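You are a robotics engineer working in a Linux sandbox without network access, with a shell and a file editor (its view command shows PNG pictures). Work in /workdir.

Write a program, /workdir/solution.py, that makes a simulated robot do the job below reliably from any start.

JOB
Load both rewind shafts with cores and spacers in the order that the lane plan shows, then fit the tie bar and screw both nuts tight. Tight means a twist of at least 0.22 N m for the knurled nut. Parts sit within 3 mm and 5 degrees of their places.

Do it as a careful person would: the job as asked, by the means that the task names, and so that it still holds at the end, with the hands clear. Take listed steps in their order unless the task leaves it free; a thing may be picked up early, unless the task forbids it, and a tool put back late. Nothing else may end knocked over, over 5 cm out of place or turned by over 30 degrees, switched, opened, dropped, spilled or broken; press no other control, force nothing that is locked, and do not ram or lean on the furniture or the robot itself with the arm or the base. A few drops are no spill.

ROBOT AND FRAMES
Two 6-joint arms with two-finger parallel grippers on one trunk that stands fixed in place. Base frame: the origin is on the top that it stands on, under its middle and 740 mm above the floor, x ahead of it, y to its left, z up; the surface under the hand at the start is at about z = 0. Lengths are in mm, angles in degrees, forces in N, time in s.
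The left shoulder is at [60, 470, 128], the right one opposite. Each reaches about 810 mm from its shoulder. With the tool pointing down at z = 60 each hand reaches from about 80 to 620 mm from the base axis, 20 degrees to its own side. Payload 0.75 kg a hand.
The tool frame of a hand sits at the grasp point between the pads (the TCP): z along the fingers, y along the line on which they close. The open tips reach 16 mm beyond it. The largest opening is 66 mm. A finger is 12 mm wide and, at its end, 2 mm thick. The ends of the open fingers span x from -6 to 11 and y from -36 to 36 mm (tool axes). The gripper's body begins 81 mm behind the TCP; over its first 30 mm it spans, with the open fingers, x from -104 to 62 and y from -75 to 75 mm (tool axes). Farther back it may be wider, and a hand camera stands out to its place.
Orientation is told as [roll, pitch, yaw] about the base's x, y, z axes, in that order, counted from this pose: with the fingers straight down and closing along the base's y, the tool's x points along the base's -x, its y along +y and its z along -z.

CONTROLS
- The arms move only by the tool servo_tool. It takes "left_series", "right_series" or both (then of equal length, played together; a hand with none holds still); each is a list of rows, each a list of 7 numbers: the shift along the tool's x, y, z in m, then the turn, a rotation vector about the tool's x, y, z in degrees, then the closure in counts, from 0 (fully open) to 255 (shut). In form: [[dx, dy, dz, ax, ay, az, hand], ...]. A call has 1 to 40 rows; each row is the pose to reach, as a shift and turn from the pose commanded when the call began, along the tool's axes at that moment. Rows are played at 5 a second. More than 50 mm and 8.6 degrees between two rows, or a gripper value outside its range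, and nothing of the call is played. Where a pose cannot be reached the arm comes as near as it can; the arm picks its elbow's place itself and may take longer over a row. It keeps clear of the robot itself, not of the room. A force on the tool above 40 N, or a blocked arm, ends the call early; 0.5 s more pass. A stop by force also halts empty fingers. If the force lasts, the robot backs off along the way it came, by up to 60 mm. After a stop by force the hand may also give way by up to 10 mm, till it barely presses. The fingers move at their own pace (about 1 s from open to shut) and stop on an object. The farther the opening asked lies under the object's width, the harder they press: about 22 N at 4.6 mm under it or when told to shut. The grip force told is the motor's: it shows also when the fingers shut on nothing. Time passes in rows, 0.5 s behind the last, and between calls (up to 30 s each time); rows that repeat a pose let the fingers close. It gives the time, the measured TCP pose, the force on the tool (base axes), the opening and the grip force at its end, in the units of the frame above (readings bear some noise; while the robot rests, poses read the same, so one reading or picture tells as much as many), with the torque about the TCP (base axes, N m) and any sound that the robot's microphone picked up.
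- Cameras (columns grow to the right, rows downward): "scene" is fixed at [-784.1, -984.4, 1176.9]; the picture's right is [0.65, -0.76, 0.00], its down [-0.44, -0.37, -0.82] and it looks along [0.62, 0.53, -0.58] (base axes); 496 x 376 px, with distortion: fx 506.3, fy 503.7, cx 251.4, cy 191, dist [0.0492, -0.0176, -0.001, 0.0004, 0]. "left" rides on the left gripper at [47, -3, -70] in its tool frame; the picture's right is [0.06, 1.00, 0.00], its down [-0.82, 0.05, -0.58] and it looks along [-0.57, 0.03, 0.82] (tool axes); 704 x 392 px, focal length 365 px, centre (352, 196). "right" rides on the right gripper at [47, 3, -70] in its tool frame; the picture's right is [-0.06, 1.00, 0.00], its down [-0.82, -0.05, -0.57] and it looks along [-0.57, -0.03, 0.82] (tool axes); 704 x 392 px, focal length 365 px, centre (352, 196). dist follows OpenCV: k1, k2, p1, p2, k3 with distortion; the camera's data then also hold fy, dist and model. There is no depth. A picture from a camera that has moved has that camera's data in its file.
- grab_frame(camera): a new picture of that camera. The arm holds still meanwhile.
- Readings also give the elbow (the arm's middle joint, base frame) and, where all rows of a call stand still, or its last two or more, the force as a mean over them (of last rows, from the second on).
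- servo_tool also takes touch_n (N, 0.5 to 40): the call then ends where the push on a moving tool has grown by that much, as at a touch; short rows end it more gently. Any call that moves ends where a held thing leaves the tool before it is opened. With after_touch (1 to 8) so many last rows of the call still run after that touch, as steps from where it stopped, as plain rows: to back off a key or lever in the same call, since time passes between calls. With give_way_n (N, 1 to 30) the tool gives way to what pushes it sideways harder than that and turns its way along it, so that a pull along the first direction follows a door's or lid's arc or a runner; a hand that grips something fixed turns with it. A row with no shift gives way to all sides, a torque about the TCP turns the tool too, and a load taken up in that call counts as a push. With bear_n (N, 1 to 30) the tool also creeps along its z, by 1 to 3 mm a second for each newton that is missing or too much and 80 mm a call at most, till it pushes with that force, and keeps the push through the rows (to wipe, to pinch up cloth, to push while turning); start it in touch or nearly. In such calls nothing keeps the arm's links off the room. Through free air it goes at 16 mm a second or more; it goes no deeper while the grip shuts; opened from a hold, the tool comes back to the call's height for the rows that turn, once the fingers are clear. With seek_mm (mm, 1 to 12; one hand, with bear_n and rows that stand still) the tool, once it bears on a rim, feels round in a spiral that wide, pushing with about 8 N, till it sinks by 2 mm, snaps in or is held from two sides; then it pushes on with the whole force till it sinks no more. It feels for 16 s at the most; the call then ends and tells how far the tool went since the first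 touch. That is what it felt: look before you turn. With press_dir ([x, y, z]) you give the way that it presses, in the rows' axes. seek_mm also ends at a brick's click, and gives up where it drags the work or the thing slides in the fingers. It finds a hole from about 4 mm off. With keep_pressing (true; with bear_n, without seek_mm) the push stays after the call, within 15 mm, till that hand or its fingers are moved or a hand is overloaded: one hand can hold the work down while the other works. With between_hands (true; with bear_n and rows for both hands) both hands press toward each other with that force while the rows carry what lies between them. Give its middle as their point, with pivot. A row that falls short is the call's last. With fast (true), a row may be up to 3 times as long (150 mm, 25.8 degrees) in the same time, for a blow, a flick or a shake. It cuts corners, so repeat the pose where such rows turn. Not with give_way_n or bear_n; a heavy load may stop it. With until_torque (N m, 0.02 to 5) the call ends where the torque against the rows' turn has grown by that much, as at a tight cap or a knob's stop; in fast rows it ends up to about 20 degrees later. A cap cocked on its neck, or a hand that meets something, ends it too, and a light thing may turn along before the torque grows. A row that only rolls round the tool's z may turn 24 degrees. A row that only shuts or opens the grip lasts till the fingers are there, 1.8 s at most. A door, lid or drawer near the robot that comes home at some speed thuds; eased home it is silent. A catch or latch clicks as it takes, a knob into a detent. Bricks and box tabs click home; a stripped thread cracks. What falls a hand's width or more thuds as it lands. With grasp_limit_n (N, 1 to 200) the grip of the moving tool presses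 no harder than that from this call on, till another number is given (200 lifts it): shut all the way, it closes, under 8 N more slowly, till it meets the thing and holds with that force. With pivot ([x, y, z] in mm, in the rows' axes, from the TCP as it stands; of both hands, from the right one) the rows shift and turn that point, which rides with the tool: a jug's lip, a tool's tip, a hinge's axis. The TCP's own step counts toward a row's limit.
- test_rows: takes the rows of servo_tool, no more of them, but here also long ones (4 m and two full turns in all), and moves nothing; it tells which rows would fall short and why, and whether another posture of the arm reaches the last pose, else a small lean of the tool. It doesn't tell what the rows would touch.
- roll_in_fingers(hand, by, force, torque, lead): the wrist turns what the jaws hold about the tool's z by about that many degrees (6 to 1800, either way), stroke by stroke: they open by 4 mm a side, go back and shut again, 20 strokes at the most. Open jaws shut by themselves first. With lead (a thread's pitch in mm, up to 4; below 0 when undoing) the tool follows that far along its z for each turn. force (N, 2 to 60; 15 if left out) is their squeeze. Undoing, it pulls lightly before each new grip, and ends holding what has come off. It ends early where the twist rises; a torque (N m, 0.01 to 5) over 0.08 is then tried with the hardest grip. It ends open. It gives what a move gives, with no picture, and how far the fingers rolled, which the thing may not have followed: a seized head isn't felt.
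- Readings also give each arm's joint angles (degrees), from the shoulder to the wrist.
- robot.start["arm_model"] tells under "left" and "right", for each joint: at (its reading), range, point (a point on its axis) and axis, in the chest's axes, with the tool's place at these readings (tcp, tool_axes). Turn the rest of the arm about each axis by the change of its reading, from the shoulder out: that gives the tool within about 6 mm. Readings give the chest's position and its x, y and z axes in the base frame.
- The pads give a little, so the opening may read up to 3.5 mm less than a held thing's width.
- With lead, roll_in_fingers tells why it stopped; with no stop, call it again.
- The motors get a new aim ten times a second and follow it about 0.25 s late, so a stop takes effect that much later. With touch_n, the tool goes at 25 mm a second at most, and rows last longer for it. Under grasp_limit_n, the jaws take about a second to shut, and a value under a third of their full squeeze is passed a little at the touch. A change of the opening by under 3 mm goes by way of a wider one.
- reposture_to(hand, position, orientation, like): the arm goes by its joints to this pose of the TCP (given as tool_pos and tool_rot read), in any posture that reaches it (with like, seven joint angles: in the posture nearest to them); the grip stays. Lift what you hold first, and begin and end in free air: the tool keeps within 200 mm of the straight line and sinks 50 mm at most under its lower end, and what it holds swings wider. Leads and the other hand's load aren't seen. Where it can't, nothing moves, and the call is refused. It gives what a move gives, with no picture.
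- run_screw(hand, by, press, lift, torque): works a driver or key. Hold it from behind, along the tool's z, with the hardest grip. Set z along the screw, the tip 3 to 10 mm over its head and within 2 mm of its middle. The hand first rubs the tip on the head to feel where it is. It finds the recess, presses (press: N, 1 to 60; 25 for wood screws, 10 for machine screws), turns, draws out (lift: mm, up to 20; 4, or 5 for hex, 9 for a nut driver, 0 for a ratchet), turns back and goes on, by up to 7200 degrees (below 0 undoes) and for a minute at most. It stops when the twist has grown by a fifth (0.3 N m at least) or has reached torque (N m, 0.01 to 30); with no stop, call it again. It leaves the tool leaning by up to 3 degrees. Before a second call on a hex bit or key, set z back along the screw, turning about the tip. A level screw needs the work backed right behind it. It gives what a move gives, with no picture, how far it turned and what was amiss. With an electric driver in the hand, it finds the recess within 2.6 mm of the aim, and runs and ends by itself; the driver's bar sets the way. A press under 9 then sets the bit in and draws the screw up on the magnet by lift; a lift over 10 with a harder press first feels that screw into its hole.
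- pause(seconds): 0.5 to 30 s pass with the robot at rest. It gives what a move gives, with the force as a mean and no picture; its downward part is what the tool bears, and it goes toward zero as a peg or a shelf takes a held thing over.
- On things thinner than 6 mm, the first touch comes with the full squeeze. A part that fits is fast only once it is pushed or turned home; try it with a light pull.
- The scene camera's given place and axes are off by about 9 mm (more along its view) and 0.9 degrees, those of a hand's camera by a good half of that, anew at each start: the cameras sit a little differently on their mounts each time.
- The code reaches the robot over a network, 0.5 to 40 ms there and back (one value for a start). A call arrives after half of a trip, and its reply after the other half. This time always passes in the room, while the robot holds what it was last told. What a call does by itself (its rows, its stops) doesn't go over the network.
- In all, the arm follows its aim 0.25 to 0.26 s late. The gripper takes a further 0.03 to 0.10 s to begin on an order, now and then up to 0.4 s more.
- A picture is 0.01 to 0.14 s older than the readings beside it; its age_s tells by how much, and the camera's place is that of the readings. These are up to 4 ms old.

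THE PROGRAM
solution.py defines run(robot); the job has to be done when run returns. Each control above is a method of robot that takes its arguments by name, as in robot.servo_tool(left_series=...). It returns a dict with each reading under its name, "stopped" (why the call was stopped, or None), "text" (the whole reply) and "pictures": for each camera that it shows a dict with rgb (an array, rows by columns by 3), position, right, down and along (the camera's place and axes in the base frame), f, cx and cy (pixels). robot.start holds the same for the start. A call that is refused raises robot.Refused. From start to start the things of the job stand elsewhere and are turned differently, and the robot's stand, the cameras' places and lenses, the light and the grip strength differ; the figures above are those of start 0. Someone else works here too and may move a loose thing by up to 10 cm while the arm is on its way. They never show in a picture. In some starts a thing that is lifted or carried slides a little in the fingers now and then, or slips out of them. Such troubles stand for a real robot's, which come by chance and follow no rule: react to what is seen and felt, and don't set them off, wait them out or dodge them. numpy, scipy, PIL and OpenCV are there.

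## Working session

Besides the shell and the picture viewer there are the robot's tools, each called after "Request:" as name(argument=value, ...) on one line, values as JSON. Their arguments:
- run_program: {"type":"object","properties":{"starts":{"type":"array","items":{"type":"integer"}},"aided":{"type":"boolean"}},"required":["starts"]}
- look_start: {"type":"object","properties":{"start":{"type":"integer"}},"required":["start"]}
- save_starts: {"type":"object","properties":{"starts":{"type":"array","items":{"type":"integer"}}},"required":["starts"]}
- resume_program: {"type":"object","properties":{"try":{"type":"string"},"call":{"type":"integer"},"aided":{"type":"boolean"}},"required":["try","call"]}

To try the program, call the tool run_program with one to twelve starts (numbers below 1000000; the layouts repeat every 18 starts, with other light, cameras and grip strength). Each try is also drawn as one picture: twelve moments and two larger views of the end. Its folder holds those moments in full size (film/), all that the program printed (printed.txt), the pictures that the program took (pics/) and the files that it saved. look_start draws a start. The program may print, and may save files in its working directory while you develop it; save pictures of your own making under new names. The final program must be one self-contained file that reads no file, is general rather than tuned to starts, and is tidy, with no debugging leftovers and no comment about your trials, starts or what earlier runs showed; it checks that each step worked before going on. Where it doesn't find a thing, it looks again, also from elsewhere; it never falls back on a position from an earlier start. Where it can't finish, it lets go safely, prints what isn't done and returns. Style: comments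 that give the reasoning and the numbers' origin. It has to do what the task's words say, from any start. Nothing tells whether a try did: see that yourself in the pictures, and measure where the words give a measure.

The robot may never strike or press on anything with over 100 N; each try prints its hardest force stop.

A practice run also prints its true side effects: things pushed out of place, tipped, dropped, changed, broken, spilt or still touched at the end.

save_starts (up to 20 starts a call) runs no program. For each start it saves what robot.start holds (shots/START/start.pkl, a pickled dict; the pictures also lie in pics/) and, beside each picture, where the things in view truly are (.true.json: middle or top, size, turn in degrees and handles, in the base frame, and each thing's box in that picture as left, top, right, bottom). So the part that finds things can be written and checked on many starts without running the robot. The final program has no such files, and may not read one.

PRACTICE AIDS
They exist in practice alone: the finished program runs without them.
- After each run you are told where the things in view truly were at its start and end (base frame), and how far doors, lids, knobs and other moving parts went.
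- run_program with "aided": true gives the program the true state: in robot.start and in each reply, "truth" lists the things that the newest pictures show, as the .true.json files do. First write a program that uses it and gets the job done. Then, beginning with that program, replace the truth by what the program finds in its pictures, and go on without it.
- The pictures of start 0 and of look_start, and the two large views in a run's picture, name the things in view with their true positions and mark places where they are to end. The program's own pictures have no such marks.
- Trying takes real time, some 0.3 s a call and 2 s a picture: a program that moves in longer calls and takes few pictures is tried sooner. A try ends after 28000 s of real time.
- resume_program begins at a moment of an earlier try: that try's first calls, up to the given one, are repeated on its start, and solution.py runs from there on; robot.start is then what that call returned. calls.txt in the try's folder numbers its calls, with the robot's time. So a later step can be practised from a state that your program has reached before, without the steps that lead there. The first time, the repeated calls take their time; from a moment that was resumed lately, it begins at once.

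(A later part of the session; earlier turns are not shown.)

```bash
cd /workdir; sed -n 290,520p src/60_job.py
```

```text
            if height is None:
                self.search(kind, last_held)
            elif height < foot + 11:               # the collar's green light tints the lowest 6 mm
                return
        raise Trouble(f'the {kind.name} does not come down on its shaft')

    def free_ring(self, kind, place, aside):
        """Grip a ring that hangs on its shaft from another side, which levels it."""
        arm, top = self.arm, at_height(place, SHAFT_TOP_Z)
        on_top = place[2] > SHAFT_TOP_Z - 24       # askew there, its lower side is 20 mm down
        pinch = SHAFT_TOP_Z - 20 if on_top else max(place[2] + grip_height(kind), LOWEST_PINCH)
        axes = arm.eased(top + 40 * Z, hand_axes(arm.outward(top) + aside))
        self.go(top + 40 * Z, axes)
        if not (arm.settle(top + 40 * Z, axes, aside=2)
                and arm.settle(at_height(place, pinch), axes, aside=3)):
            return
        if on_top:                                 # not yet over the shaft, so take it anew
            arm.grasp(kind, top - 12 * Z, FULL_SQUEEZE)
            self.lower(top + 20 * Z, 4)
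            self.put_down(top)
        else:
            arm.grasp(kind, place, squeeze_for(kind))
            self.let_slide()

    def slide_on(self, collar, lowest, yaw):
        """Guide the held ring down a shaft, and let go with its foot at the height `lowest`."""
        # A ring that meets the shaft's taper with its near side tips in the fingers and wedges.
        # Met with its far side, the wrist gives way. So the aim is short of the middle.
        ahead, short = turn(Z, yaw) @ X, 1.2
        for _ in range(4):
            aim = at_height(collar.place, SHAFT_TOP_Z) - short * ahead
            if not self.line_up(yaw, aim + 8 * Z):
                break
            level = self.arm.grip
            if self.ease_on(aim - 13 * Z, 5):
                self.lower(at_height(aim, lowest), 8)
                self.let_slide()
                return True
            short += np.clip((self.arm.grip.lean - level.lean) / 8, -1.2, 1.2)
            self.lower(aim + 16 * Z, 5)
        return False

    def let_slide(self):
        """Let go of a ring on its shaft. A push down can wedge it, so end with a slight lift."""
        self.lower(self.arm.pose(self.arm.foot)[0] + Z, 3)
        self.arm.release()

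    def ring_height(self, kind, collar, foot):
        """How far down toward `foot` the ring's colour reaches. None if it isn't on the shaft."""
        yaw = self.arm.outward(collar.place)
        self.go(at_height(collar.place, TRAVEL_Z) - 130 * turn(Z, yaw) @ X, hand_axes(yaw))
        shot = self.arm.shoot()
        self.world.take_in(shot)
        camera = self.world.camera(shot)
        near = at_height(kind.outer * unit(camera[0][:2] - collar.place), 0)
        near_side, over_far_side = (
            shot.colours_at(at_height(collar.place, 0) + points[None], *camera)[kind.colour][0]
            for points in (near + np.outer(np.arange(foot, STUD_TOP_Z), Z),
                           (SHAFT_TOP_Z + 5) * Z - turn(Z, range(-60, 61, 3)) @ near))
        dbg('SEATED', ''.join('.#'[int(v)] for v in near_side), over_far_side.mean())  # DEV
        heights = [high for high in range(len(near_side) - 8) if near_side[high:high + 8].all()]
        if not heights:
            return None
        # The top ring can hang askew with its near side almost down. Its far side then stands up.
        askew = foot + kind.height > SHAFT_TOP_Z - 5 and over_far_side.mean() > 0.4
        return SHAFT_TOP_Z if askew else foot + heights[0]

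    # ----- The tie bar -----

    def fit_bar(self):
        plate = self.world.plate()
        goal = [at_height(plate.place, foot + grip_height(HOLE))
                for foot in (SHAFT_TOP_Z, STUD_TOP_Z + 8)]
        for _ in range(ATTEMPTS):
            with suppress(Slipped):
                self.install(HOLE, goal, (plate.yaw, plate.yaw + 180), self.lay_bar)
            if self.bar_seated():
                self.world.fitted.append(plate._replace(top=NUT_SEAT_Z, half=BAR_HALF[:2]))
                return
            self.search(HOLE, self.arm.pose()[0])
        raise Trouble('the tie bar keeps slipping')

    def lay_bar(self, yaw):
        """Lower the held bar over both studs, and let go."""
        middle = self.world.plate().place
        for nudge in NUDGES:
            aim = at_height(middle + nudge, STUD_TOP_Z)
            if not self.line_up(yaw, aim + 8 * Z, aside=0.5):
                break
            # With one end on top of its stud, the bar tips in the fingers by about 10 degrees.
            if self.ease_on(aim - 6 * Z, 3):
                self.lower(at_height(middle, SHAFT_TOP_Z + 1), 4)
                self.arm.release()
                return True
            dbg('BAR AGAIN')  # DEV
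            self.lower(aim + 18 * Z, 5)
        return False

    def bar_seated(self):
        """Whether the hand, where it has let go, sees the bar lie level on the shafts."""
        shot, plate = self.arm.shoot(), self.world.plate()
        camera, view = self.world.camera(shot)
        axes = turn(Z, bearing(view[:, 2]) + wrapped(plate.yaw - bearing(view[:, 2]), 180))
        centre = at_height(plate.place, SHAFT_TOP_Z + BAR_HALF[2])
        off = shot.fit_part(HOLE, (centre - camera) @ view, view.T @ axes)
        return off is not None and np.abs(off).max() < 4

    # ----- The nuts -----

    def screw_nut(self, collar):
        goal = [at_height(collar.place, STUD_TOP_Z)]
        for _ in range(ATTEMPTS):
            with suppress(Slipped):                # it may well have slipped onto its stud
                self.install(NUT, goal, None, partial(self.start_nut, collar))
            last_held = self.arm.pose()[0]
            if norm(last_held[:2] - collar.place) < 30 and self.run_down(collar):
                top = NUT_SEAT_Z + NUT.foot + NUT.height
                self.world.fitted.append(Block(collar.place, NUT.outer, top))
                return self.tighten(collar)
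            self.search(NUT, last_held)
        raise Trouble('the nut keeps slipping')

    def start_nut(self, collar, yaw):
        """Set the held nut on its stud, turn it till it bears a light pull, and let go."""
        arm = self.arm
        for nudge in NUDGES:
            aim = at_height(collar.place + nudge, STUD_TOP_Z)
            if not self.line_up(yaw, aim + 6 * Z):
                break
            self.lower(at_height(aim, THREAD_START_Z - 6), 3)              # a push of about 10 N
            before, rest = arm.rolled, at_height(aim, arm.pose(arm.foot)[0][2])
            runs_free = arm.roll(STROKE - before, until_torque=SNUG)       # else it is cocked
            # A loose nut comes up with the hand. One that has caught holds the soft arm back.
            if runs_free and self.lower(rest + 8 * Z, 3) < -3:
                self.lower(rest, 3)
                arm.release(opening_for(NUT))
                return True
            dbg('NUT AGAIN')  # DEV
            arm.roll(before - 90 - arm.rolled)
            self.lower(rest + 13 * Z, 3)
            if self.measure() and abs(arm.grip.lean) > 3:          # too far tipped for the thread
                break
        return False

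    def grip_nut(self, collar, foot, squeeze):
        """Wind the open hand back and take hold of the nut on this stud."""
        arm, place = self.arm, at_height(collar.place, foot + grip_height(NUT))
        arm.roll(-STROKE - arm.rolled)
        axes = arm.eased(place, hand_axes(bearing(-arm.pose()[1][:, 0])), ON_AXIS)
        arm.settle(place, axes, ON_AXIS, 1, 2)
        arm.grasp(NUT, at_height(place, foot), squeeze)

    def run_down(self, collar):
        """Turn the nut down with a light grip till it is snug. False if the stud bears none."""
        arm, foot = self.arm, THREAD_START_Z
        for _ in range(14):
            with suppress(Slipped):
                self.grip_nut(collar, max(foot, NUT_SEAT_Z), LIGHT_SQUEEZE + 1)
                before = arm.rolled
                runs_free = arm.roll(STROKE - before, until_torque=SNUG)
                foot -= (arm.rolled - before) / 360 * THREAD_LEAD
                dbg('stroke', foot, self.arm.twist, [(t['centre'], t['tilt']) for t in self.arm.reply.get('truth', []) if 'nut' in t['name']])  # DEV
                arm.release(opening_for(NUT))
                if not runs_free and foot < NUT_SEAT_Z + 1.5:
                    return True
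            if foot == THREAD_START_Z:
                return False
        raise Trouble('the nut does not come down on the tie bar')

    def tighten(self, collar):
        """Turn on in small steps, reading the twist. Grip anew before the fingers slide off."""
        arm, twists = self.arm, [0]
        for _ in range(ATTEMPTS):
            with suppress(Slipped):
                self.grip_nut(collar, NUT_SEAT_Z, FULL_SQUEEZE)
                gap = arm.gap
                trace = []  # DEV
                while not is_tight(twists) and arm.gap > gap - 1.3 and arm.rolled < 0:
                    arm.roll(3)
                    twists.append(arm.twist)
                    trace.append('%s:%.2f' % ([int(t['yaw']) for t in arm.reply.get('truth', []) if 'nut' in t['name'] and norm(t['centre'][:2] - collar.place) < 10], arm.twist))  # DEV
                dbg('TIGHT', arm.reply[arm.side + '_grip_force'], arm.rolled + STROKE, arm.gap - gap, ' '.join(trace).replace('[', '').replace(']', ''))  # DEV
                arm.release()
            if is_tight(twists):
                return
        raise Trouble('the nut does not get tight')

    def check_nut(self, collar):
        """Try a nut once more: drawing down the bar's other end may have eased it."""
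        self.use(self.nearest_arm(collar.place))
        self.go(at_height(collar.place, STUD_TOP_Z + 12), hand_axes(self.arm.outward(collar.place)))
        self.tighten(collar)

    # ----- The whole job -----

    def steps(self, lanes):
        """The steps in the leaflet's order: the rings level by level, the bar, the nuts."""
        collars, steps = self.world.collars, []
        for level in range(max(map(len, lanes.values()))):
            for shaft, rings in lanes.items():
                if level < len(rings):
                    foot = SEAT_Z + sum(ring.height for ring in rings[:level])
                    steps.append((f'{rings[level].name} on shaft {shaft}',
                                  partial(self.load_ring, rings[level], collars[shaft], foot)))
        steps.append(('tie bar', self.fit_bar))
        steps += [(f'nut {shaft}', partial(self.screw_nut, collars[shaft])) for shaft in 'AB']
        return steps + [('last check of nut A', partial(self.check_nut, collars['A']))]

    def withdraw(self):
        """Put down what is still held, and take the hand clear."""
        with suppress(Trouble):
            if self.arm.holding:
                self.put_down(self.arm.pose()[0])
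        self.arm.release()
        self.view(*PARKED)


def run(robot):
    job = Job(robot)
    steps = [('the whole job', None)]
    try:
        steps = job.steps(job.get_bearings())
        while steps:
            dbg('STEP', steps[0][0]); pickle.dump(job_state(job), open(f'state{14 - len(steps)}.pkl', 'wb'))  # DEV
            steps[0][1]()
            steps.pop(0)
    except Exception as trouble:                   # whatever it was, the hand must let go safely
        dbg(traceback.format_exc())  # DEV
        print(f'Stopped: {trouble}. Not done: {", ".join(name for name, _ in steps)}.')
    with suppress(Trouble, robot.Refused):
        job.withdraw()
```

```bash
cd /workdir; grep -n "STEP\|NOT THERE\|Trouble\|TROUBLE" runs/051_start301/out.txt | tail -12; awk '/STEP nut on shaft B|STEP nut B|STEP .*nut/ {p=1} p' runs/051_start301/out.txt | grep -v "settle" | cut -c1-200 | awk '!/plan nut/ || (++n % 12 == 1)' | head -80
```

```text
102:[158 330s] STEP spacer 15 mm on shaft B
104:[163 344s] NOT THERE [('spacer 22 mm', array([ 364.63, -363.8 ])), ('spacer 15 mm', array([ 121.09, -217.03]))]
123:[183 385s] STEP spacer 30 mm on shaft A
141:[203 425s] STEP core 30 mm on shaft B
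161:[226 476s] STEP core 22 mm on shaft A
178:[245 513s] STEP spacer 22 mm on shaft B
196:[266 555s] STEP tie bar
216:[288 593s] STEP nut A
294:[475 876s] STEP nut B
345:[580 970s] NOT THERE [('nut', array([ 94.15, 341.51])), ('tie bar', array([564.28,  83.77]))]
405:    raise Trouble(f'no {kind.name} lies where a hand can take it')
406:<run_path>.Trouble: no nut lies where a hand can take it
[288 593s] STEP nut A
[288 593s] plan nut 10.25 [ 355.95 -142.43] right 50 0 None
[297 614s] gripped 33.8 32.5 [-0.88 -0.45 11.2 ]
[298 614s] put down [180. 100.   0.] 170
[302 623s] fit nut [ 0.67 -0.07 -0.6   2.38  0.03] 0.93
[304 625s] fit nut [0.   0.01 0.01 0.12 0.  ] 0.94
[305 628s] lowered 0.0 [ 0.41  1.11 -0.35] 33.8 [([183.0, 97.0, 9.0], 2)]
[317 656s] gripped 34.3 32.6 [-0.26  0.63 11.33]
[319 659s] fit nut [ 0.83  0.19 -0.86  1.82  0.01] 0.9
[323 664s] fit nut [ 0.06 -0.   -0.07 -0.05 -0.  ] 0.74
[324 668s] lowered 138.5 [ 0.38 -0.68  4.99] 34.0 [([314.0, 88.0, 153.0], 0)]
[326 673s] lowered 151.49 [-0.87  0.39 -8.27] 34.0 [([314.0, 88.0, 152.0], 0)]
[327 675s] lowered 143.49 [-0.94  0.29 -0.6 ] 34.0 [([314.0, 88.0, 152.0], 0)]
[330 684s] gripped 34.8 7.1 [-1.4  -0.18  9.99]
[331 688s] stroke 143.21 0.03 [([99.0, 338.0, 9.0], 0), ([314.0, 88.0, 151.0], 0)]
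[336 698s] gripped 34.8 8.6 [-0.64 -0.08 14.03]
[337 703s] stroke 141.93 0.05 [([99.0, 338.0, 9.0], 0), ([314.0, 88.0, 150.0], 0)]
[341 713s] gripped 35.4 8.7 [ 0.16  0.21 13.3 ]
[342 716s] stroke 140.65 0.05 [([99.0, 338.0, 9.0], 0), ([314.0, 88.0, 148.0], 0)]
[346 726s] gripped 35.4 6.6 [ 0.71 -0.   10.87]
[347 730s] stroke 139.36 0.05 [([99.0, 338.0, 9.0], 0), ([314.0, 88.0, 147.0], 0)]
[352 741s] gripped 35.1 8.1 [ 0.5   0.01 10.62]
[353 744s] stroke 138.08 0.05 [([99.0, 338.0, 9.0], 0), ([314.0, 88.0, 146.0], 0)]
[358 755s] gripped 34.6 7.0 [ 0.24  0.09 12.12]
[359 759s] stroke 136.8 0.03 [([99.0, 338.0, 9.0], 0), ([314.0, 88.0, 145.0], 0)]
[362 767s] gripped 35.1 7.3 [-1.4   0.05 12.4 ]
[363 770s] STOPPED ['stopped in row 8 (left hand): the torque grew by the amount asked; the commanded pose is now the measured one']
[363 770s] stroke 136.12 -0.1 [([99.0, 338.0, 9.0], 0), ([314.0, 88.0, 144.0], 0)]
[368 779s] gripped 34.8 33.3 [ 0.56  0.31 11.54]
[414 814s] TIGHT 33.4 135.52 -1.3 -172:0.18 -175:0.20 -178:0.19 179:0.19 176:0.26 173:0.21 170:0.22 167:0.24 165:0.23 162:0.25 159:0.27 156:0.26 154:0.29 151:0.28 150:0.24 150:0.21 149:0.29 146:0.26 1
[418 822s] gripped 34.8 32.7 [-0.31  0.21 12.61]
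[434 834s] TIGHT 32.9 46.66 -1.3 90:0.55 90:0.50 90:0.44 90:0.33 90:0.25 90:0.24 90:0.33 90:0.54 89:0.75 89:0.77 89:0.70 88:0.58 88:0.58 88:0.59 88:0.37 88:0.43
[438 841s] gripped 34.6 32.8 [ 0.9   0.21 13.58]
[457 856s] TIGHT 33.1 54.9 -1.4 88:0.60 87:0.52 87:0.47 87:0.41 87:0.33 87:0.11 87:0.27 87:0.44 87:0.60 87:0.85 87:0.75 87:0.66 87:0.55 87:0.37 87:0.45 87:0.48 87:0.53 87:0.57 87:0.84
[462 864s] gripped 34.3 33.1 [-0.6   0.01 10.48]
[474 873s] TIGHT 33.3 33.07 -0.8 87:0.70 87:0.59 87:0.51 87:0.61 87:0.41 87:0.55 87:0.54 87:0.35 87:0.39 87:0.55 87:0.45 87:0.85
[475 876s] STEP nut B
[535 956s] plan nut 14.49 [ 94.15 341.51] left -70 -24 None
[547 956s] plan nut 17.88 [ 94.15 341.51] left -95 -16 None
[559 956s] plan nut 19.05 [ 94.15 341.51] left -90 -12 None
[571 956s] plan nut 24.91 [ 94.15 341.51] left -45 -24 None
[580 970s] NOT THERE [('nut', array([ 94.15, 341.51])), ('tie bar', array([564.28,  83.77]))]
[591 976s] plan nut 15.71 [ 92.2  341.37] left -80 -24 None
[603 976s] plan nut 18.59 [ 92.2  341.37] left -60 -24 None
[615 976s] plan nut 20.87 [ 92.2  341.37] left -55 -24 None
[627 976s] plan nut 25.75 [ 92.2  341.37] left -105 -24 None
[683 1053s] Traceback (most recent call last):
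  File "solution.py", line 1508, in run
    steps[0][1]()
    ~~~~~~~~~~~^^
  File "solution.py", line 1397, in screw_nut
    self.install(NUT, goal, None, partial(self.start_nut, collar))
    ~~~~~~~~~~~~^^^^^^^^^^^^^^^^^^^^^^^^^^^^^^^^^^^^^^^^^^^^^^^^^^
  File "solution.py", line 1154, in install
    raise Trouble(f'no {kind.name} lies where a hand can take it')
<run_path>.Trouble: no nut lies where a hand can take it

[685 1057s] real 1180.64 cpu 126.13
```

```bash
cd /workdir; sed -n 294,350p runs/051_start301/out.txt | cut -c1-160; head -c 1500 runs/051_start301/out.txt; echo; grep -n "plan nut\|NOT THERE\|STEP nut" runs/051_start1219/out.txt | cut -c1-140 | head -60;  grep -n "plan nut\|NOT THERE\|STEP nut" runs/051_start49/out.txt | cut -c1-140 | head -30
```

```text
[475 876s] STEP nut B
[525 956s] plan nut 13.49 [ 94.15 341.51] left -75 -16 None
[526 956s] plan nut 13.54 [ 94.15 341.51] left -75 -20 None
[527 956s] plan nut 13.6 [ 94.15 341.51] left -80 -16 None
[528 956s] plan nut 13.68 [ 94.15 341.51] left -70 -16 None
[529 956s] plan nut 13.91 [ 94.15 341.51] left -80 -20 None
[530 956s] plan nut 14.02 [ 94.15 341.51] left -70 -20 None
[531 956s] plan nut 14.02 [ 94.15 341.51] left -75 -24 None
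[532 956s] plan nut 14.19 [ 94.15 341.51] left -85 -16 None
[533 956s] plan nut 14.38 [ 94.15 341.51] left -65 -16 None
[534 956s] plan nut 14.38 [ 94.15 341.51] left -80 -24 None
[535 956s] plan nut 14.49 [ 94.15 341.51] left -70 -24 None
[536 956s] plan nut 14.65 [ 94.15 341.51] left -85 -20 None
[537 956s] plan nut 14.85 [ 94.15 341.51] left -65 -20 None
[538 956s] plan nut 15.09 [ 94.15 341.51] left -85 -24 None
[539 956s] plan nut 15.31 [ 94.15 341.51] left -65 -24 None
[540 956s] plan nut 15.51 [ 94.15 341.51] left -90 -16 None
[541 956s] plan nut 15.8 [ 94.15 341.51] left -60 -16 None
[542 956s] plan nut 15.94 [ 94.15 341.51] left -90 -20 None
[543 956s] plan nut 16.26 [ 94.15 341.51] left -60 -20 None
[544 956s] plan nut 16.36 [ 94.15 341.51] left -90 -24 None
[545 956s] plan nut 16.7 [ 94.15 341.51] left -60 -24 None
[546 956s] plan nut 17.71 [ 94.15 341.51] left -75 -12 None
[547 956s] plan nut 17.88 [ 94.15 341.51] left -95 -16 None
[548 956s] plan nut 17.94 [ 94.15 341.51] left -95 -20 None
[549 956s] plan nut 18.22 [ 94.15 341.51] left -80 -12 None
[550 956s] plan nut 18.29 [ 94.15 341.51] left -55 -16 None
[551 956s] plan nut 18.32 [ 94.15 341.51] left -70 -12 None
[552 956s] plan nut 18.35 [ 94.15 341.51] left -55 -20 None
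[553 956s] plan nut 18.35 [ 94.15 341.51] left -95 -24 None
[554 956s] plan nut 18.61 [ 94.15 341.51] left -95 -12 None
[555 956s] plan nut 18.75 [ 94.15 341.51] left -55 -24 None
[556 956s] plan nut 18.82 [ 94.15 341.51] left -55 -12 None
[557 956s] plan nut 18.91 [ 94.15 341.51] left -85 -12 None
[558 956s] plan nut 19.04 [ 94.15 341.51] left -65 -12 None
[559 956s] plan nut 19.05 [ 94.15 341.51] left -90 -12 None
[560 956s] plan nut 19.22 [ 94.15 341.51] left -60 -12 None
[561 956s] plan nut 20.67 [ 94.15 341.51] left -100 -20 None
[562 956s] plan nut 21.05 [ 94.15 341.51] left -100 -24 None
[563 956s] plan nut 21.12 [ 94.15 341.51] left -50 -20 None
[564 956s] plan nut 21.36 [ 94.15 341.51] left -100 -16 None
[565 956s] plan nut 21.49 [ 94.15 341.51] left -50 -24 None
[566 956s] plan nut 21.85 [ 94.15 341.51] left -50 -16 None
[567 956s] plan nut 22.26 [ 94.15 341.51] left -100 -12 None
[568 956s] plan nut 22.75 [ 94.15 341.51] left -50 -12 None
[569 956s] plan nut 24.43 [ 94.15 341.51] left -105 -24 None
[570 956s] plan nut 24.75 [ 94.15 341.51] left -105 -20 None
[571 956s] plan nut 24.91 [ 94.15 341.51] left -45 -24 None
[572 956s] plan nut 25.28 [ 94.15 341.51] left -45 -20 None
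[573 956s] plan nut 25.93 [ 94.15 341.51] left -105 -16 None
[574 956s] plan nut 27.34 [ 94.15 341.51] left 135 32 None
[580 970s] NOT THERE [('nut', array([ 94.15, 341.51])), ('tie bar', array([564.28,  83.77]))]
[583 976s] plan nut 14.93 [ 92.2  341.37] left -75 -16 None
[584 976s] plan nut 14.98 [ 92.2  341.37] left -75 -20 None
[585 976s] plan nut 15.0 [ 92.2  341.37] left -80 -16 None
[586 976s] plan nut 15.18 [ 92.2  341.37] left -70 -16 None
[587 976s] plan nut 15.24 [ 92.2  341.37] left -80 -20 None
[51 79s] [('core 30 mm', [431.5, 110.3], 14), ('core 15 mm', [288.7, 283.6], 9), ('core 22 mm', [210.1, 295.6], 10), ('spacer 22 mm', [417.8, 269.4], 10), ('tie bar', [162.4, 110.4], 7), ('core 15 mm', [445.5, -28.1], 12), ('spacer 15 mm', [215.0, -161.2], 12), ('spacer 15 mm', [60.7, -199.8], 6), ('collar B', [313.3, -22.1], 11), ('tie bar', [108.2, 8.0], 3), ('collar A', [311.9, 93.9], 3), ('core 22 mm', [446.4, -182.7], 9), ('spacer 30 mm', [370.2, -230.6], 8), ('nut', [355.8, -142.4], 6), ('spacer 22 mm', [364.4, -363.7], 4)]
[53 91s] A brown 14.55
[53 91s] A blue 22.42
[53 91s] A brown 14.55
[53 91s] A red 30.3
[53 91s] A brown 21.82
[53 91s] B yellow 16.36
[53 91s] B brown 22.42
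[53 91s] B yellow 15.15
[53 91s] B brown 29.7
[53 91s] B blue 21.82
[53 91s] STEP core 15 mm on shaft A
[53 91s] plan core 15 mm 5.12 [288.69 283.6 ] left -40 0 -60
[58 107s]   settle 0 [-6.07  4.53 17.44 -0.15  0.07 -0.2 ] [ 0.19  0.24 -0.15 -0.12  0.26  0.21] 128.0
[59 109s]   settle 1 [-0.56  0.58 -0.61  0.08  0.12  0.11] [ 0.17  0.26 -0.09 -0.11  0.26  0.26] 128.0
[59 109s]   settle 0 [-0.56  0.58 18.39  0.08  0.12  0.11] [ 0.17  0.26 -0.09 -0.11  0.26  0.26] 128.0
[60 110s]   settle 1 [ 0.56  0.64  0.19 -0.06 -0.25 -0.03] [ 0.12  0.16  0.01 -0.2   0.12  0.25] 129.0
[61 114s] gripped 45.9 7.2 [ 2.63 -0.71 12.03]
[63 117s] fit core 15 mm [ 0.36  0.07 -0.94 -0.59  0.01] 0.9
[63 117s]   settle 0 [ 2.35 -1.69 56.82 -0.25  0.01 -0.08] [-0.    0.43 -0.31 -0.14  0.45  0.08] 66.0
[64 120s]   settle 
267:[335 679s] STEP nut A
268:[335 679s] plan nut 10.25 [ 355.71 -142.23] right 50 0 None
289:[364 735s] plan nut 2.15 [182.39 100.87] left -75 0 -56.19
346:[502 951s] STEP nut B
347:[502 951s] plan nut 13.79 [ 95.38 341.75] left -75 -16 None
348:[507 960s] NOT THERE [('core 22 mm', array([179.64, -74.85])), ('nut', array([182.31, 101.22]))]
349:[509 964s] plan nut 15.05 [ 92.23 341.8 ] left -75 -20 None
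350:[510 964s] plan nut 15.06 [ 92.23 341.8 ] left -75 -16 None
351:[511 964s] plan nut 15.14 [ 92.23 341.8 ] left -80 -16 None
352:[512 964s] plan nut 15.32 [ 92.23 341.8 ] left -70 -16 None
353:[513 964s] plan nut 15.36 [ 92.23 341.8 ] left -80 -20 None
354:[514 964s] plan nut 15.53 [ 92.23 341.8 ] left -75 -24 None
355:[515 964s] plan nut 15.69 [ 92.23 341.8 ] left -70 -20 None
356:[516 964s] plan nut 15.72 [ 92.23 341.8 ] left -85 -16 None
357:[517 964s] plan nut 15.82 [ 92.23 341.8 ] left -80 -24 None
358:[518 964s] plan nut 16.16 [ 92.23 341.8 ] left -70 -24 None
359:[519 964s] plan nut 16.17 [ 92.23 341.8 ] left -85 -20 None
360:[520 964s] plan nut 16.27 [ 92.23 341.8 ] left -65 -16 None
361:[521 964s] plan nut 16.61 [ 92.23 341.8 ] left -85 -24 None
362:[522 964s] plan nut 16.74 [ 92.23 341.8 ] left -65 -20 None
363:[523 964s] plan nut 17.11 [ 92.23 341.8 ] left -90 -16 None
364:[524 964s] plan nut 17.19 [ 92.23 341.8 ] left -65 -24 None
365:[525 964s] plan nut 17.54 [ 92.23 341.8 ] left -90 -20 None
366:[526 964s] plan nut 17.95 [ 92.23 341.8 ] left -90 -24 None
367:[527 964s] plan nut 18.01 [ 92.23 341.8 ] left -60 -16 None
368:[528 964s] plan nut 18.46 [ 92.23 341.8 ] left -60 -20 None
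369:[529 964s] plan nut 18.88 [ 92.23 341.8 ] left -60 -24 None
370:[530 964s] plan nut 19.55 [ 92.23 341.8 ] left -95 -16 None
371:[531 964s] plan nut 19.65 [ 92.23 341.8 ] left -95 -20 None
372:[532 964s] plan nut 19.9 [ 92.23 341.8 ] left -75 -12 None
373:[533 964s] plan nut 20.06 [ 92.23 341.8 ] left -95 -24 None
374:[534 964s] plan nut 20.3 [ 92.23 341.8 ] left -80 -12 None
375:[535 964s] plan nut 20.73 [ 92.23 341.8 ] left -70 -12 None
376:[536 964s] plan nut 20.89 [ 92.23 341.8 ] left -55 -20 None
377:[537 964s] plan nut 20.99 [ 92.23 341.8 ] left -55 -16 None
378:[538 964s] plan nut 21.02 [ 92.23 341.8 ] left -95 -12 None
379:[539 964s] plan nut 21.15 [ 92.23 341.8 ] left -85 -12 None
380:[540 964s] plan nut 21.29 [ 92.23 341.8 ] left -55 -24 None
381:[541 964s] plan nut 21.41 [ 92.23 341.8 ] left -90 -12 None
382:[542 964s] plan nut 21.44 [ 92.23 341.8 ] left -65 -12 None
383:[543 964s] plan nut 21.53 [ 92.23 341.8 ] left -60 -12 None
384:[544 964s] plan nut 21.67 [ 92.23 341.8 ] left -55 -12 None
385:[545 964s] plan nut 22.55 [ 92.23 341.8 ] left -100 -20 None
386:[546 964s] plan nut 22.92 [ 92.23 341.8 ] left -100 -24 None
387:[547 964s] plan nut 23.18 [ 92.23 341.8 ] left -100 -16 None
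388:[548 964s] plan nut 24.06 [ 92.23 341.8 ] left -50 -20 None
389:[549 964s] plan nut 24.14 [ 92.23 341.8 ] left -100 -12 None
390:[550 964s] plan nut 24.4 [ 92.23 341.8 ] left -50 -24 None
391:[551 964s] plan nut 25.05 [ 92.23 341.8 ] left -50 -16 None
392:[552 964s] plan nut 26.13 [ 92.23 341.8 ] left -50 -12 None
393:[553 964s] plan nut 26.49 [ 92.23 341.8 ] left -105 -24 None
394:[554 964s] plan nut 26.7 [ 92.23 341.8 ] left -105 -20 None
395:[555 964s] plan nut 28.21 [ 92.23 341.8 ] left -45 -24 None
396:[556 964s] plan nut 30.58 [ 92.23 341.8 ] left 135 32 None
397:[557 964s] plan nut 30.77 [ 92.23 341.8 ] left 135 36 None
398:[607 1042s] plan nut 13.91 [ 95.18 342.1 ] left -75 -16 None
399:[608 1042s] plan nut 13.92 [ 95.18 342.1 ] left -75 -20 None
400:[609 1042s] plan nut 14.05 [ 95.18 342.1 ] left -80 -16 None
401:[610 1042s] plan nut 14.08 [ 95.18 342.1 ] left -70 -16 None
402:[611 1042s] plan nut 14.36 [ 95.18 342.1 ] left -70 -20 None
107:[164 346s] NOT THERE [('nut', array([ 355.79, -142.55])), ('spacer 15 mm', array([ 105.26, -165.18]))]
234:[303 617s] STEP nut A
235:[303 617s] plan nut 10.25 [ 355.72 -142.43] right 50 0 None
248:[323 660s] plan nut 2.16 [180.18  99.11] left -75 0 -56.24
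320:[457 889s] STEP nut B
321:[457 889s] plan nut 13.7 [ 93.55 340.83] left -75 -16 None
337:[479 928s] plan nut 2.05 [180.52 -24.47] right 75 0 60.52
```

```bash
cd /workdir; cat src/30_see.py; cat dev/rec.py; cat dev/sheet.py; ls runs/051_start301 runs/051_start301/pics | head -100
```

```text
# ---------------------------------------------------------------------------------------------
# Reading a picture
# ---------------------------------------------------------------------------------------------

DARK = 0.42            # the black fingers stay under this share of the table's brightness
EDGE_NOISE = 0.35      # pixels
RANGE_NOISE = 0.05     # rounded edges make a ring look small from the side, and so too far away
FARTHEST_X = 620.0     # beyond this, the table lies behind the boards
# A held part's usual play in x, y, z, pitch and yaw: it mostly slides down and tips.
PLAY = np.array([1, 0.5, 4, 8, 1])

# A round thing's centre in the camera's frame, the matrix that turns a miss of that centre into
# standard deviations, and how much of the outline speaks for it.
Fit = namedtuple('Fit', 'centre weight support')
Sighting = namedtuple('Sighting', 'side q fits')
# Edge points with their outward normals, their blobs' numbers, and whether grey lies beyond them.
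Edges = namedtuple('Edges', 'points normals blob on_grey')
# A held part's centre in the tool's frame, the hand's lean at which the part is level, and by
# how much the part is then turned against the hand.
Grip = namedtuple('Grip', 'centre lean skew', defaults=(0,))


def sample(image, pixels):
    pixels = np.asarray(pixels, np.float32)
    return cv2.remap(image, pixels, None, cv2.INTER_LINEAR, borderMode=cv2.BORDER_REPLICATE)


def colour_masks(image):
    hue, sat, value = cv2.split(cv2.cvtColor(image, cv2.COLOR_RGB2HSV))
    tinted = sat * value > 0.07
    return {'brown': tinted & (hue > 18) & (hue < 42) & (sat > 0.2) & (sat < 0.7),
            'yellow': tinted & (hue > 42) & (hue < 65) & (sat > 0.28),
            'red': tinted & ((hue < 12) | (hue > 340)) & (sat > 0.28),
            'blue': tinted & (hue > 205) & (hue < 235) & (sat > 0.28),
            'green': tinted & (hue > 115) & (hue < 165) & (sat > 0.35),
            'black': (value < 0.5) & (sat * value < 0.09),
            'hole': (value < 0.38) & (sat * value < 0.09)}


def outline(image, mask):
    """A mask's edge points, to a fraction of a pixel.

    Edges against the fingers or the picture's border are not a thing's own and are left out. So
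    are those of its shadow, where grey fades into a lighter grey.
    """
    mask = mask.astype(np.uint8)
    labels = cv2.connectedComponents(mask)[1]
    rows = [[0, 0, 1, 0, 0]]                      # a point on the border, so that there is one
    for contour in cv2.findContours(mask, cv2.RETR_LIST, cv2.CHAIN_APPROX_NONE)[0]:
        if len(contour) >= 16:
            x, y = contour[:, 0].T
            points = gaussian_filter1d(contour[:, 0].astype(float), 1.5, axis=0, mode='wrap')
            along = np.roll(points, -1, axis=0) - np.roll(points, 1, axis=0) + 1e-9
            rows.append(np.c_[points, unit(along[:, ::-1] * [-1, 1]), labels[y, x]])
    points, normals, blob = np.hsplit(np.vstack(rows).astype(float), [2, 4])
    steps = np.arange(-2, 3.01, 0.5)
    colours = sample(image, points[:, None] + steps[:, None] * normals[:, None])
    light = colours ** 2                          # the lens blurs light, not grey levels
    jump = light[:, 0] - light[:, -1] + 1e-6
    share = np.einsum('ijk,ik->ij', light - light[:, -1:], jump) / (jump ** 2).sum(1)[:, None]
    points += normals * (steps[0] + 0.5 * (share.clip(0, 1).sum(1) - 0.5))[:, None]
    inside, outside = colours[:, 0], colours[:, -1]
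    shadow = (np.ptp(inside, axis=1) < 0.09) & (inside.max(1) > 0.55 * outside.max(1))
    own = ((outside.max(1) > DARK) & (np.abs(inside - outside).max(1) > 0.15) & ~shadow
           & (points > 2).all(1) & (points < np.array(mask.shape[::-1]) - 3).all(1))
    return Edges(points[own], normals[own], blob[own, 0], np.ptp(outside[own], axis=1) < 0.15)


def tube_misses(rays, centre, kind):
    """By what angle (radians) rays from the origin pass outside a tube that stands along z."""
    slope = rays[:, :2] / rays[:, 2:]
    middle = slope * centre[2] - centre[:2]
    drift = (middle * slope).sum(1)
    half = kind.height / 2
    nearest = np.clip(-drift / ((slope ** 2).sum(1) + 1e-12), -half, half)
    misses = []
    for radius, z in ((kind.outer, nearest), (kind.inner, (half - CHAMFER) * np.sign(drift))):
        point = middle + slope * z[:, None]
        reach = norm(point, axis=1)
        slant = np.hypot(1, (point * slope).sum(1) / reach)
        misses.append((reach - radius) / slant * np.abs(rays[:, 2] / (centre[2] + z)))
    outside, inside = misses[0], -misses[1]
    return np.maximum(outside, inside) if kind.inner else outside


def coverage(rays, centre):
    """The share of all directions round a centre in which there are rays."""
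    middle = rays[:, :2] / rays[:, 2:] * centre[2] - centre[:2]
    return len(set(bearing(middle.T) // 15)) / 24


def rim_of(kind):
    """Points on the edges of a part's top face, from its centre, and their outward normals."""
    if kind is not HOLE:
        ways = turn(Z, np.r_[-60:61:2, 104:257:2]) @ X         # the fingers hide the rest
        return ways * kind.outer + kind.height / 2 * Z, ways
    length, width, top = BAR_HALF
    rim = [((x, side * width, top), side * Y) for x in range(-30, 83, 4) for side in (-1, 1)]
    rim += [((length, y, top), X) for y in np.linspace(-15, 15, 24)]
    rim += [((SHAFT_PITCH / 2, 0, top) + HOLE.outer * way, -way)
            for way in turn(Z, range(0, 360, 15)) @ X]
    return np.array(rim).transpose(1, 0, 2)


class Shot:
    """A hand camera's picture, scaled so that the table is white, and the arm's joint angles."""

    def __init__(self, side, q, picture):
        self.side, self.q, self.focal = side, q, picture['f']
        self.middle = np.array([picture['cx'], picture['cy']]) - 0.5
        image = picture['rgb'].astype(np.float32)
        some = image[::4, ::4].reshape(-1, 3)
        value = some.max(1)
        pale = (np.ptp(some, axis=1) < 0.22 * value) & (value > 0.6 * np.percentile(value, 95))
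        self.image = image / np.median(some[pale] if pale.any() else some, axis=0)
        self.masks = colour_masks(cv2.GaussianBlur(self.image, (0, 0), 0.7))

    def rays(self, pixels):
        return np.c_[(pixels - self.middle) / self.focal, np.ones(len(pixels))]

    def pixels(self, points):
        """Where points of the camera's frame show."""
        return points[..., :2] / np.maximum(points[..., 2:], 1) * self.focal + self.middle

    def inside(self, pixels):
        return ((pixels > 2) & (pixels + 3 < self.image.shape[1::-1])).all(-1)

    def sightings(self, place, axes, fingers, slack):
        """The round things that stand upright on the table, seen from this camera pose.

        A thing's size tells its distance, which must agree with the table's to within the share
        `slack`. That sorts out the drawings on the boards.
        """
        found = []
        for colour, mask in self.masks.items():
            kinds = [kind for kind in ROUNDS if kind.colour == colour]
            edges = outline(self.image, mask & ~fingers)
            for blob in np.unique(edges.blob):
                points = edges.points[(edges.blob == blob) & edges.on_grey]
                fits = {kind: self.fit_upright(points, kind, place, axes, slack) for kind in kinds}
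                fits = {kind: fit for kind, fit in fits.items() if fit}
                if fits:
                    found.append(Sighting(self.side, self.q, fits))
        return found

    def fit_upright(self, points, kind, place, axes, slack):
        """Fit an upright round thing to edge points. None if they are not its outline."""
        rays = self.rays(points) @ axes.T
        enough = 16 if kind is HOLE else 32
        if len(rays) < enough or rays[:, 2].max() > -0.25:
            return None
        drop = kind.foot + kind.height / 2 - place[2]
        middle, sides, _ = cv2.minAreaRect((rays[:, :2] / rays[:, 2:] * drop).astype(np.float32))
        if (not 1.3 - slack < min(sides) / kind.outer < 2.5 + 2 * slack
                or max(sides) > 3 * min(sides) or place[0] + middle[0] > FARTHEST_X):
            return None
        hull = cv2.convexHull(points.astype(np.float32))
        on_hull = np.array([cv2.pointPolygonTest(hull, point, True) < 1.5 for point in points])
        if on_hull.sum() < enough:
            return None

        def misses(values, used):
            # The fourth value is a margin by which the whole outline seems to have grown.
            return np.r_[self.focal * tube_misses(rays[used], values[:3], kind) - values[3],
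                         values[3] * np.sqrt(used.sum() / 12)]

        values, used = np.array([*middle, drop, 0]), on_hull
        for _ in range(2):
            fit = least_squares(misses, values, args=(used,), loss='soft_l1', f_scale=0.5,
                                x_scale='jac', ftol=1e-3, max_nfev=20)
            values = fit.x
            every = misses(values, np.ones(len(rays), bool))[:-1]
            used = np.abs(every) < 1.2
            if used.sum() < enough:
                return None
        centre = values[:3]
        if (abs(centre[2] / drop - 1) > slack or coverage(rays[used], centre) < 0.55
                or np.mean(every > 2.5) > 0.08 or used.mean() < 0.45):
            return None
        # Neighbouring edge points err together: count the outline as 12 independent pieces.
        spread = np.linalg.inv(fit.jac.T @ fit.jac)[:3, :3] * used.sum() / 12
        spread += np.eye(3) * (norm(centre) / self.focal) ** 2
        spread = spread * EDGE_NOISE ** 2 + np.outer(centre, centre) * RANGE_NOISE ** 2
        weight = np.linalg.inv(np.linalg.cholesky(spread)) @ axes
        # From above, all cores have one outline. From near by, the distance tells them apart: it
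        # is good to 3 mm at 100 mm, and its error grows with its square.
        off_table = (centre[2] - drop) / (3 * (drop / 100) ** 2)
        support = np.maximum(2 - every ** 2, 0).sum() / (1 + off_table ** 2) / (centre @ centre)
        return Fit(centre @ axes, weight, support)

    def fit_part(self, kind, centre, axes):
        """How far a part lies off a pose in the camera's frame: (x, y, z, pitch, yaw), or None.

        Anything may lie behind it, so this goes by contrast: first a search for the pose with
        most of it across the outline, then a fit to the edges near that outline.
        """
        rim, normals = rim_of(kind)

        def drawn(values, rim=rim):
            turned = axes @ turn(Y, values[..., 3]) @ turn(Z, values[..., 4])
            place = (centre + values[..., :3] @ axes.T)[..., None, :]
            # Where a round part's wall faces the camera, its lower edge is the outline.
            facing = ((place @ turned + rim) * normals).sum(-1, keepdims=True) < 0
            return self.pixels(place + (rim - facing * kind.height * Z) @ turned.swapaxes(-1, -2))

        def contrast(pixels, step):
            return norm(sample(self.image, pixels + step * across)
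                        - sample(self.image, pixels - step * across), axis=-1)

        along = drawn(np.zeros(5), rim + np.cross(Z, normals) / 10) - drawn(np.zeros(5))
        across = unit(along[:, ::-1] * [-1, 1])
        # A level nut's top face could pass for the whole of one that is tipped by 17 degrees.
        tip = 9 if kind is NUT else 24
        grid = np.mgrid[-3:3.1, -1:1.1, -12:12:0.75, -tip:tip + 1:1.5, 0:1].reshape(5, -1).T
        scores = contrast(drawn(grid), 2).clip(0, 0.25).mean(1) / 0.25
        values = grid[np.argmax(scores - 0.02 * norm(grid / PLAY, axis=1))]
        for reach in (5, 4, 3, 3, 3, 3):
            steps, pixels = np.linspace(-reach, reach, 21), drawn(values)
            found = contrast(pixels + steps[:, None, None] * across, 1)
            misses = steps @ found ** 6 / (found ** 6 + 1e-18).sum(0)
            trust = (found.max(0) > 0.07) * self.inside(pixels) / (1 + (3 * misses / reach) ** 2)
            slopes = ((drawn(values + np.diag(PLAY) / 100) - pixels) * across).sum(-1) * 100 * trust
            values = values + PLAY * np.linalg.solve(slopes @ slopes.T + 2 * np.eye(5),
                                                     slopes @ (misses * trust) - 2 * values / PLAY)
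        share = np.sum(trust > 0.6) / max(self.inside(pixels).sum(), len(rim) / 2)
        dbg('fit', kind.name, values, share)  # DEV
        return values if share > 0.62 else None

    def colours_at(self, points, place, axes):
        """For each colour, whether it shows at these points, seen from this camera pose."""
        pixels = self.pixels((points - place) @ axes)
        return {colour: self.inside(pixels) & (sample(mask.astype(np.float32), pixels) > 0.5)
                for colour, mask in self.masks.items()}


def fingertip_corners(grey):
    """The two corners at the end of each open finger, where its edges' lines cross."""
    dark = cv2.morphologyEx((grey < DARK).astype(np.uint8), cv2.MORPH_OPEN, np.ones((3, 3)))
    points, normals = outline(np.dstack([grey] * 3), dark)[:2]
    corners = []
    for inward in (1, -1):
        aside = inward * (grey.shape[1] / 2 - points[:, 0])
        near = (aside > 60) & (aside < 250) & (points[:, 1] > 90) & (points[:, 1] < 280)
        tip = points[near][np.argmin(0.6 * aside[near] + points[near, 1])]
        near &= norm(points - tip, axis=1) < 90
        facing = bearing([inward * normals[:, 0], normals[:, 1]])
        lines = []
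        for low, high in ((-130, -90), (-35, 0), (10, 45)):     # far edge, end, near edge
            edge = points[near & (facing > low) & (facing < high)].astype(np.float32)
            if len(edge) < 5:
                return None
            dx, dy, x, y = cv2.fitLine(edge, cv2.DIST_HUBER, 0.3, 0.01, 0.01).ravel()
            lines.append([dy, -dx, dx * y - dy * x])
        crossings = np.cross(lines[:2], lines[1:])
        corners.extend(crossings[:, :2] / crossings[:, 2:])
    return np.array(corners)




# ---- development recorder ----
import pickle, contextlib, traceback, time, sys, builtins
LOG = []
class Rec:
    def __init__(s, robot): s.r = robot; s.start = robot.start; s.Refused = robot.Refused; LOG.append(('start', {}, robot.start))
    def __getattr__(s, n):
        f = getattr(s.r, n)
        def g(**k):
            r = f(**k); LOG.append((n, k, r)); return r
        return g
np.set_printoptions(precision=2, suppress=True, linewidth=200)
_out = None
def dbg(*a):
    global _out
    _out = _out or open('out.txt', 'w')
    t = next((r['time_s'] for n, k, r in LOG[::-1] if 'time_s' in r), 0)
    builtins.print(f'[{len(LOG)-1} {t:.0f}s]', *[np.round(x, 2) if isinstance(x, float) else x for x in a], file=_out, flush=True)
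_run = run
def run(robot):
    t0 = time.time(); c0 = time.process_time()
    try: _run(Rec(robot))
    except BaseException:
        dbg(traceback.format_exc()); raise
    finally:
        pickle.dump(LOG, open('log.pkl', 'wb')); dbg('real', time.time() - t0, 'cpu', time.process_time() - c0)
def job_state(job):
    w = job.world
    return dict(err={k: (e.given_mount, e.values) for k, e in w.errors.items()}, fingers=w.fingers, tips=w.fingertips,
        things=[(t.place, t.there, [(s.side, s.q, {ROUNDS.index(k): tuple(f) for k, f in s.fits.items()}) for s in t.sightings]) for t in w.things],
        collars={k: w.things.index(t) for k, t in w.collars.items()}, arm=job.arms.index(job.arm), call=len(LOG) - 1,
        arms=[{k: np.copy(getattr(a, k)) for k in ('extra_lag', 'heading', 'command')} for a in job.arms])
def restore(job, S):
    w = job.world; w.errors = {k: ArmErrors(k, *m, v) for k, (m, v) in S['err'].items()}; w.fingers = S['fingers']; w.fingertips = S['tips']; w.things = []
    for place, there, ss in S['things']:
        t = Thing(); w.things.append(t)
        for side, q, fits in ss: t.add(Sighting(side, q, {ROUNDS[k]: Fit(*f) for k, f in fits.items()}), place)
        t.there = there
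    w.collars = {k: w.things[i] for k, i in S['collars'].items()}; job.arm = job.arms[S['arm']]
    for a, d in zip(job.arms, S['arms']): a.__dict__.update(d)
import sys, glob, json
from PIL import Image, ImageDraw
d, a, b = sys.argv[1], int(sys.argv[2]), int(sys.argv[3]); zmax=float(sys.argv[4]) if len(sys.argv)>4 else 1e9
fs=sorted(glob.glob(f'/workdir/runs/{d}/pics/*.png'), key=lambda f:int(f.split('/')[-1].split('_')[0]))
fs=[f for f in fs if a<=int(f.split('/')[-1].split('_')[0])<=b and json.load(open(f[:-3]+'json'))['position'][2]<zmax]
w,h,c=352,196,4
W=Image.new('RGB',(w*c,h*((len(fs)+c-1)//c)))
for i,f in enumerate(fs):
    im=Image.open(f).convert('RGB').resize((w,h)); p=json.load(open(f[:-3]+'json'))['position']
    ImageDraw.Draw(im).text((3,3),f.split('/')[-1][:-4]+' '+str([round(x) for x in p]),fill=(255,0,255))
    W.paste(im,((i%c)*w,(i//c)*h))
W.save('/tmp/sheet.png'); print(len(fs))
runs/051_start301:
calls.txt
film
film.png
log.pkl
out.txt
pics
printed.txt
solution.py
state0.pkl
state1.pkl
state10.pkl
state11.pkl
state12.pkl
state2.pkl
state3.pkl
state4.pkl
state5.pkl
state6.pkl
state7.pkl
state8.pkl
state9.pkl

runs/051_start301/pics:
000_left.json
000_left.png
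000_right.json
000_right.png
000_scene.json
000_scene.png
005_left.json
005_left.png
008_left.json
008_left.png
010_left.json
010_left.png
013_left.json
013_left.png
015_left.json
015_left.png
018_left.json
018_left.png
020_left.json
020_left.png
023_left.json
023_left.png
025_left.json
025_left.png
028_left.json
028_left.png
030_left.json
030_left.png
033_left.json
033_left.png
037_right.json
037_right.png
039_right.json
039_right.png
042_right.json
042_right.png
044_right.json
044_right.png
046_right.json
046_right.png
049_right.json
049_right.png
052_right.json
052_right.png
054_right.json
054_right.png
056_right.json
056_right.png
059_right.json
059_right.png
061_right.json
061_right.png
064_right.json
064_right.png
067_right.json
067_right.png
074_left.json
074_left.png
081_left.json
081_left.png
088_left.json
088_left.png
090_left.json
090_left.png
097_left.json
097_left.png
104_right.json
104_right.png
110_right.json
110_right.png
116_right.json
116_right.png
119_right.json
119_right.png
125_right.json
125_right.png
```

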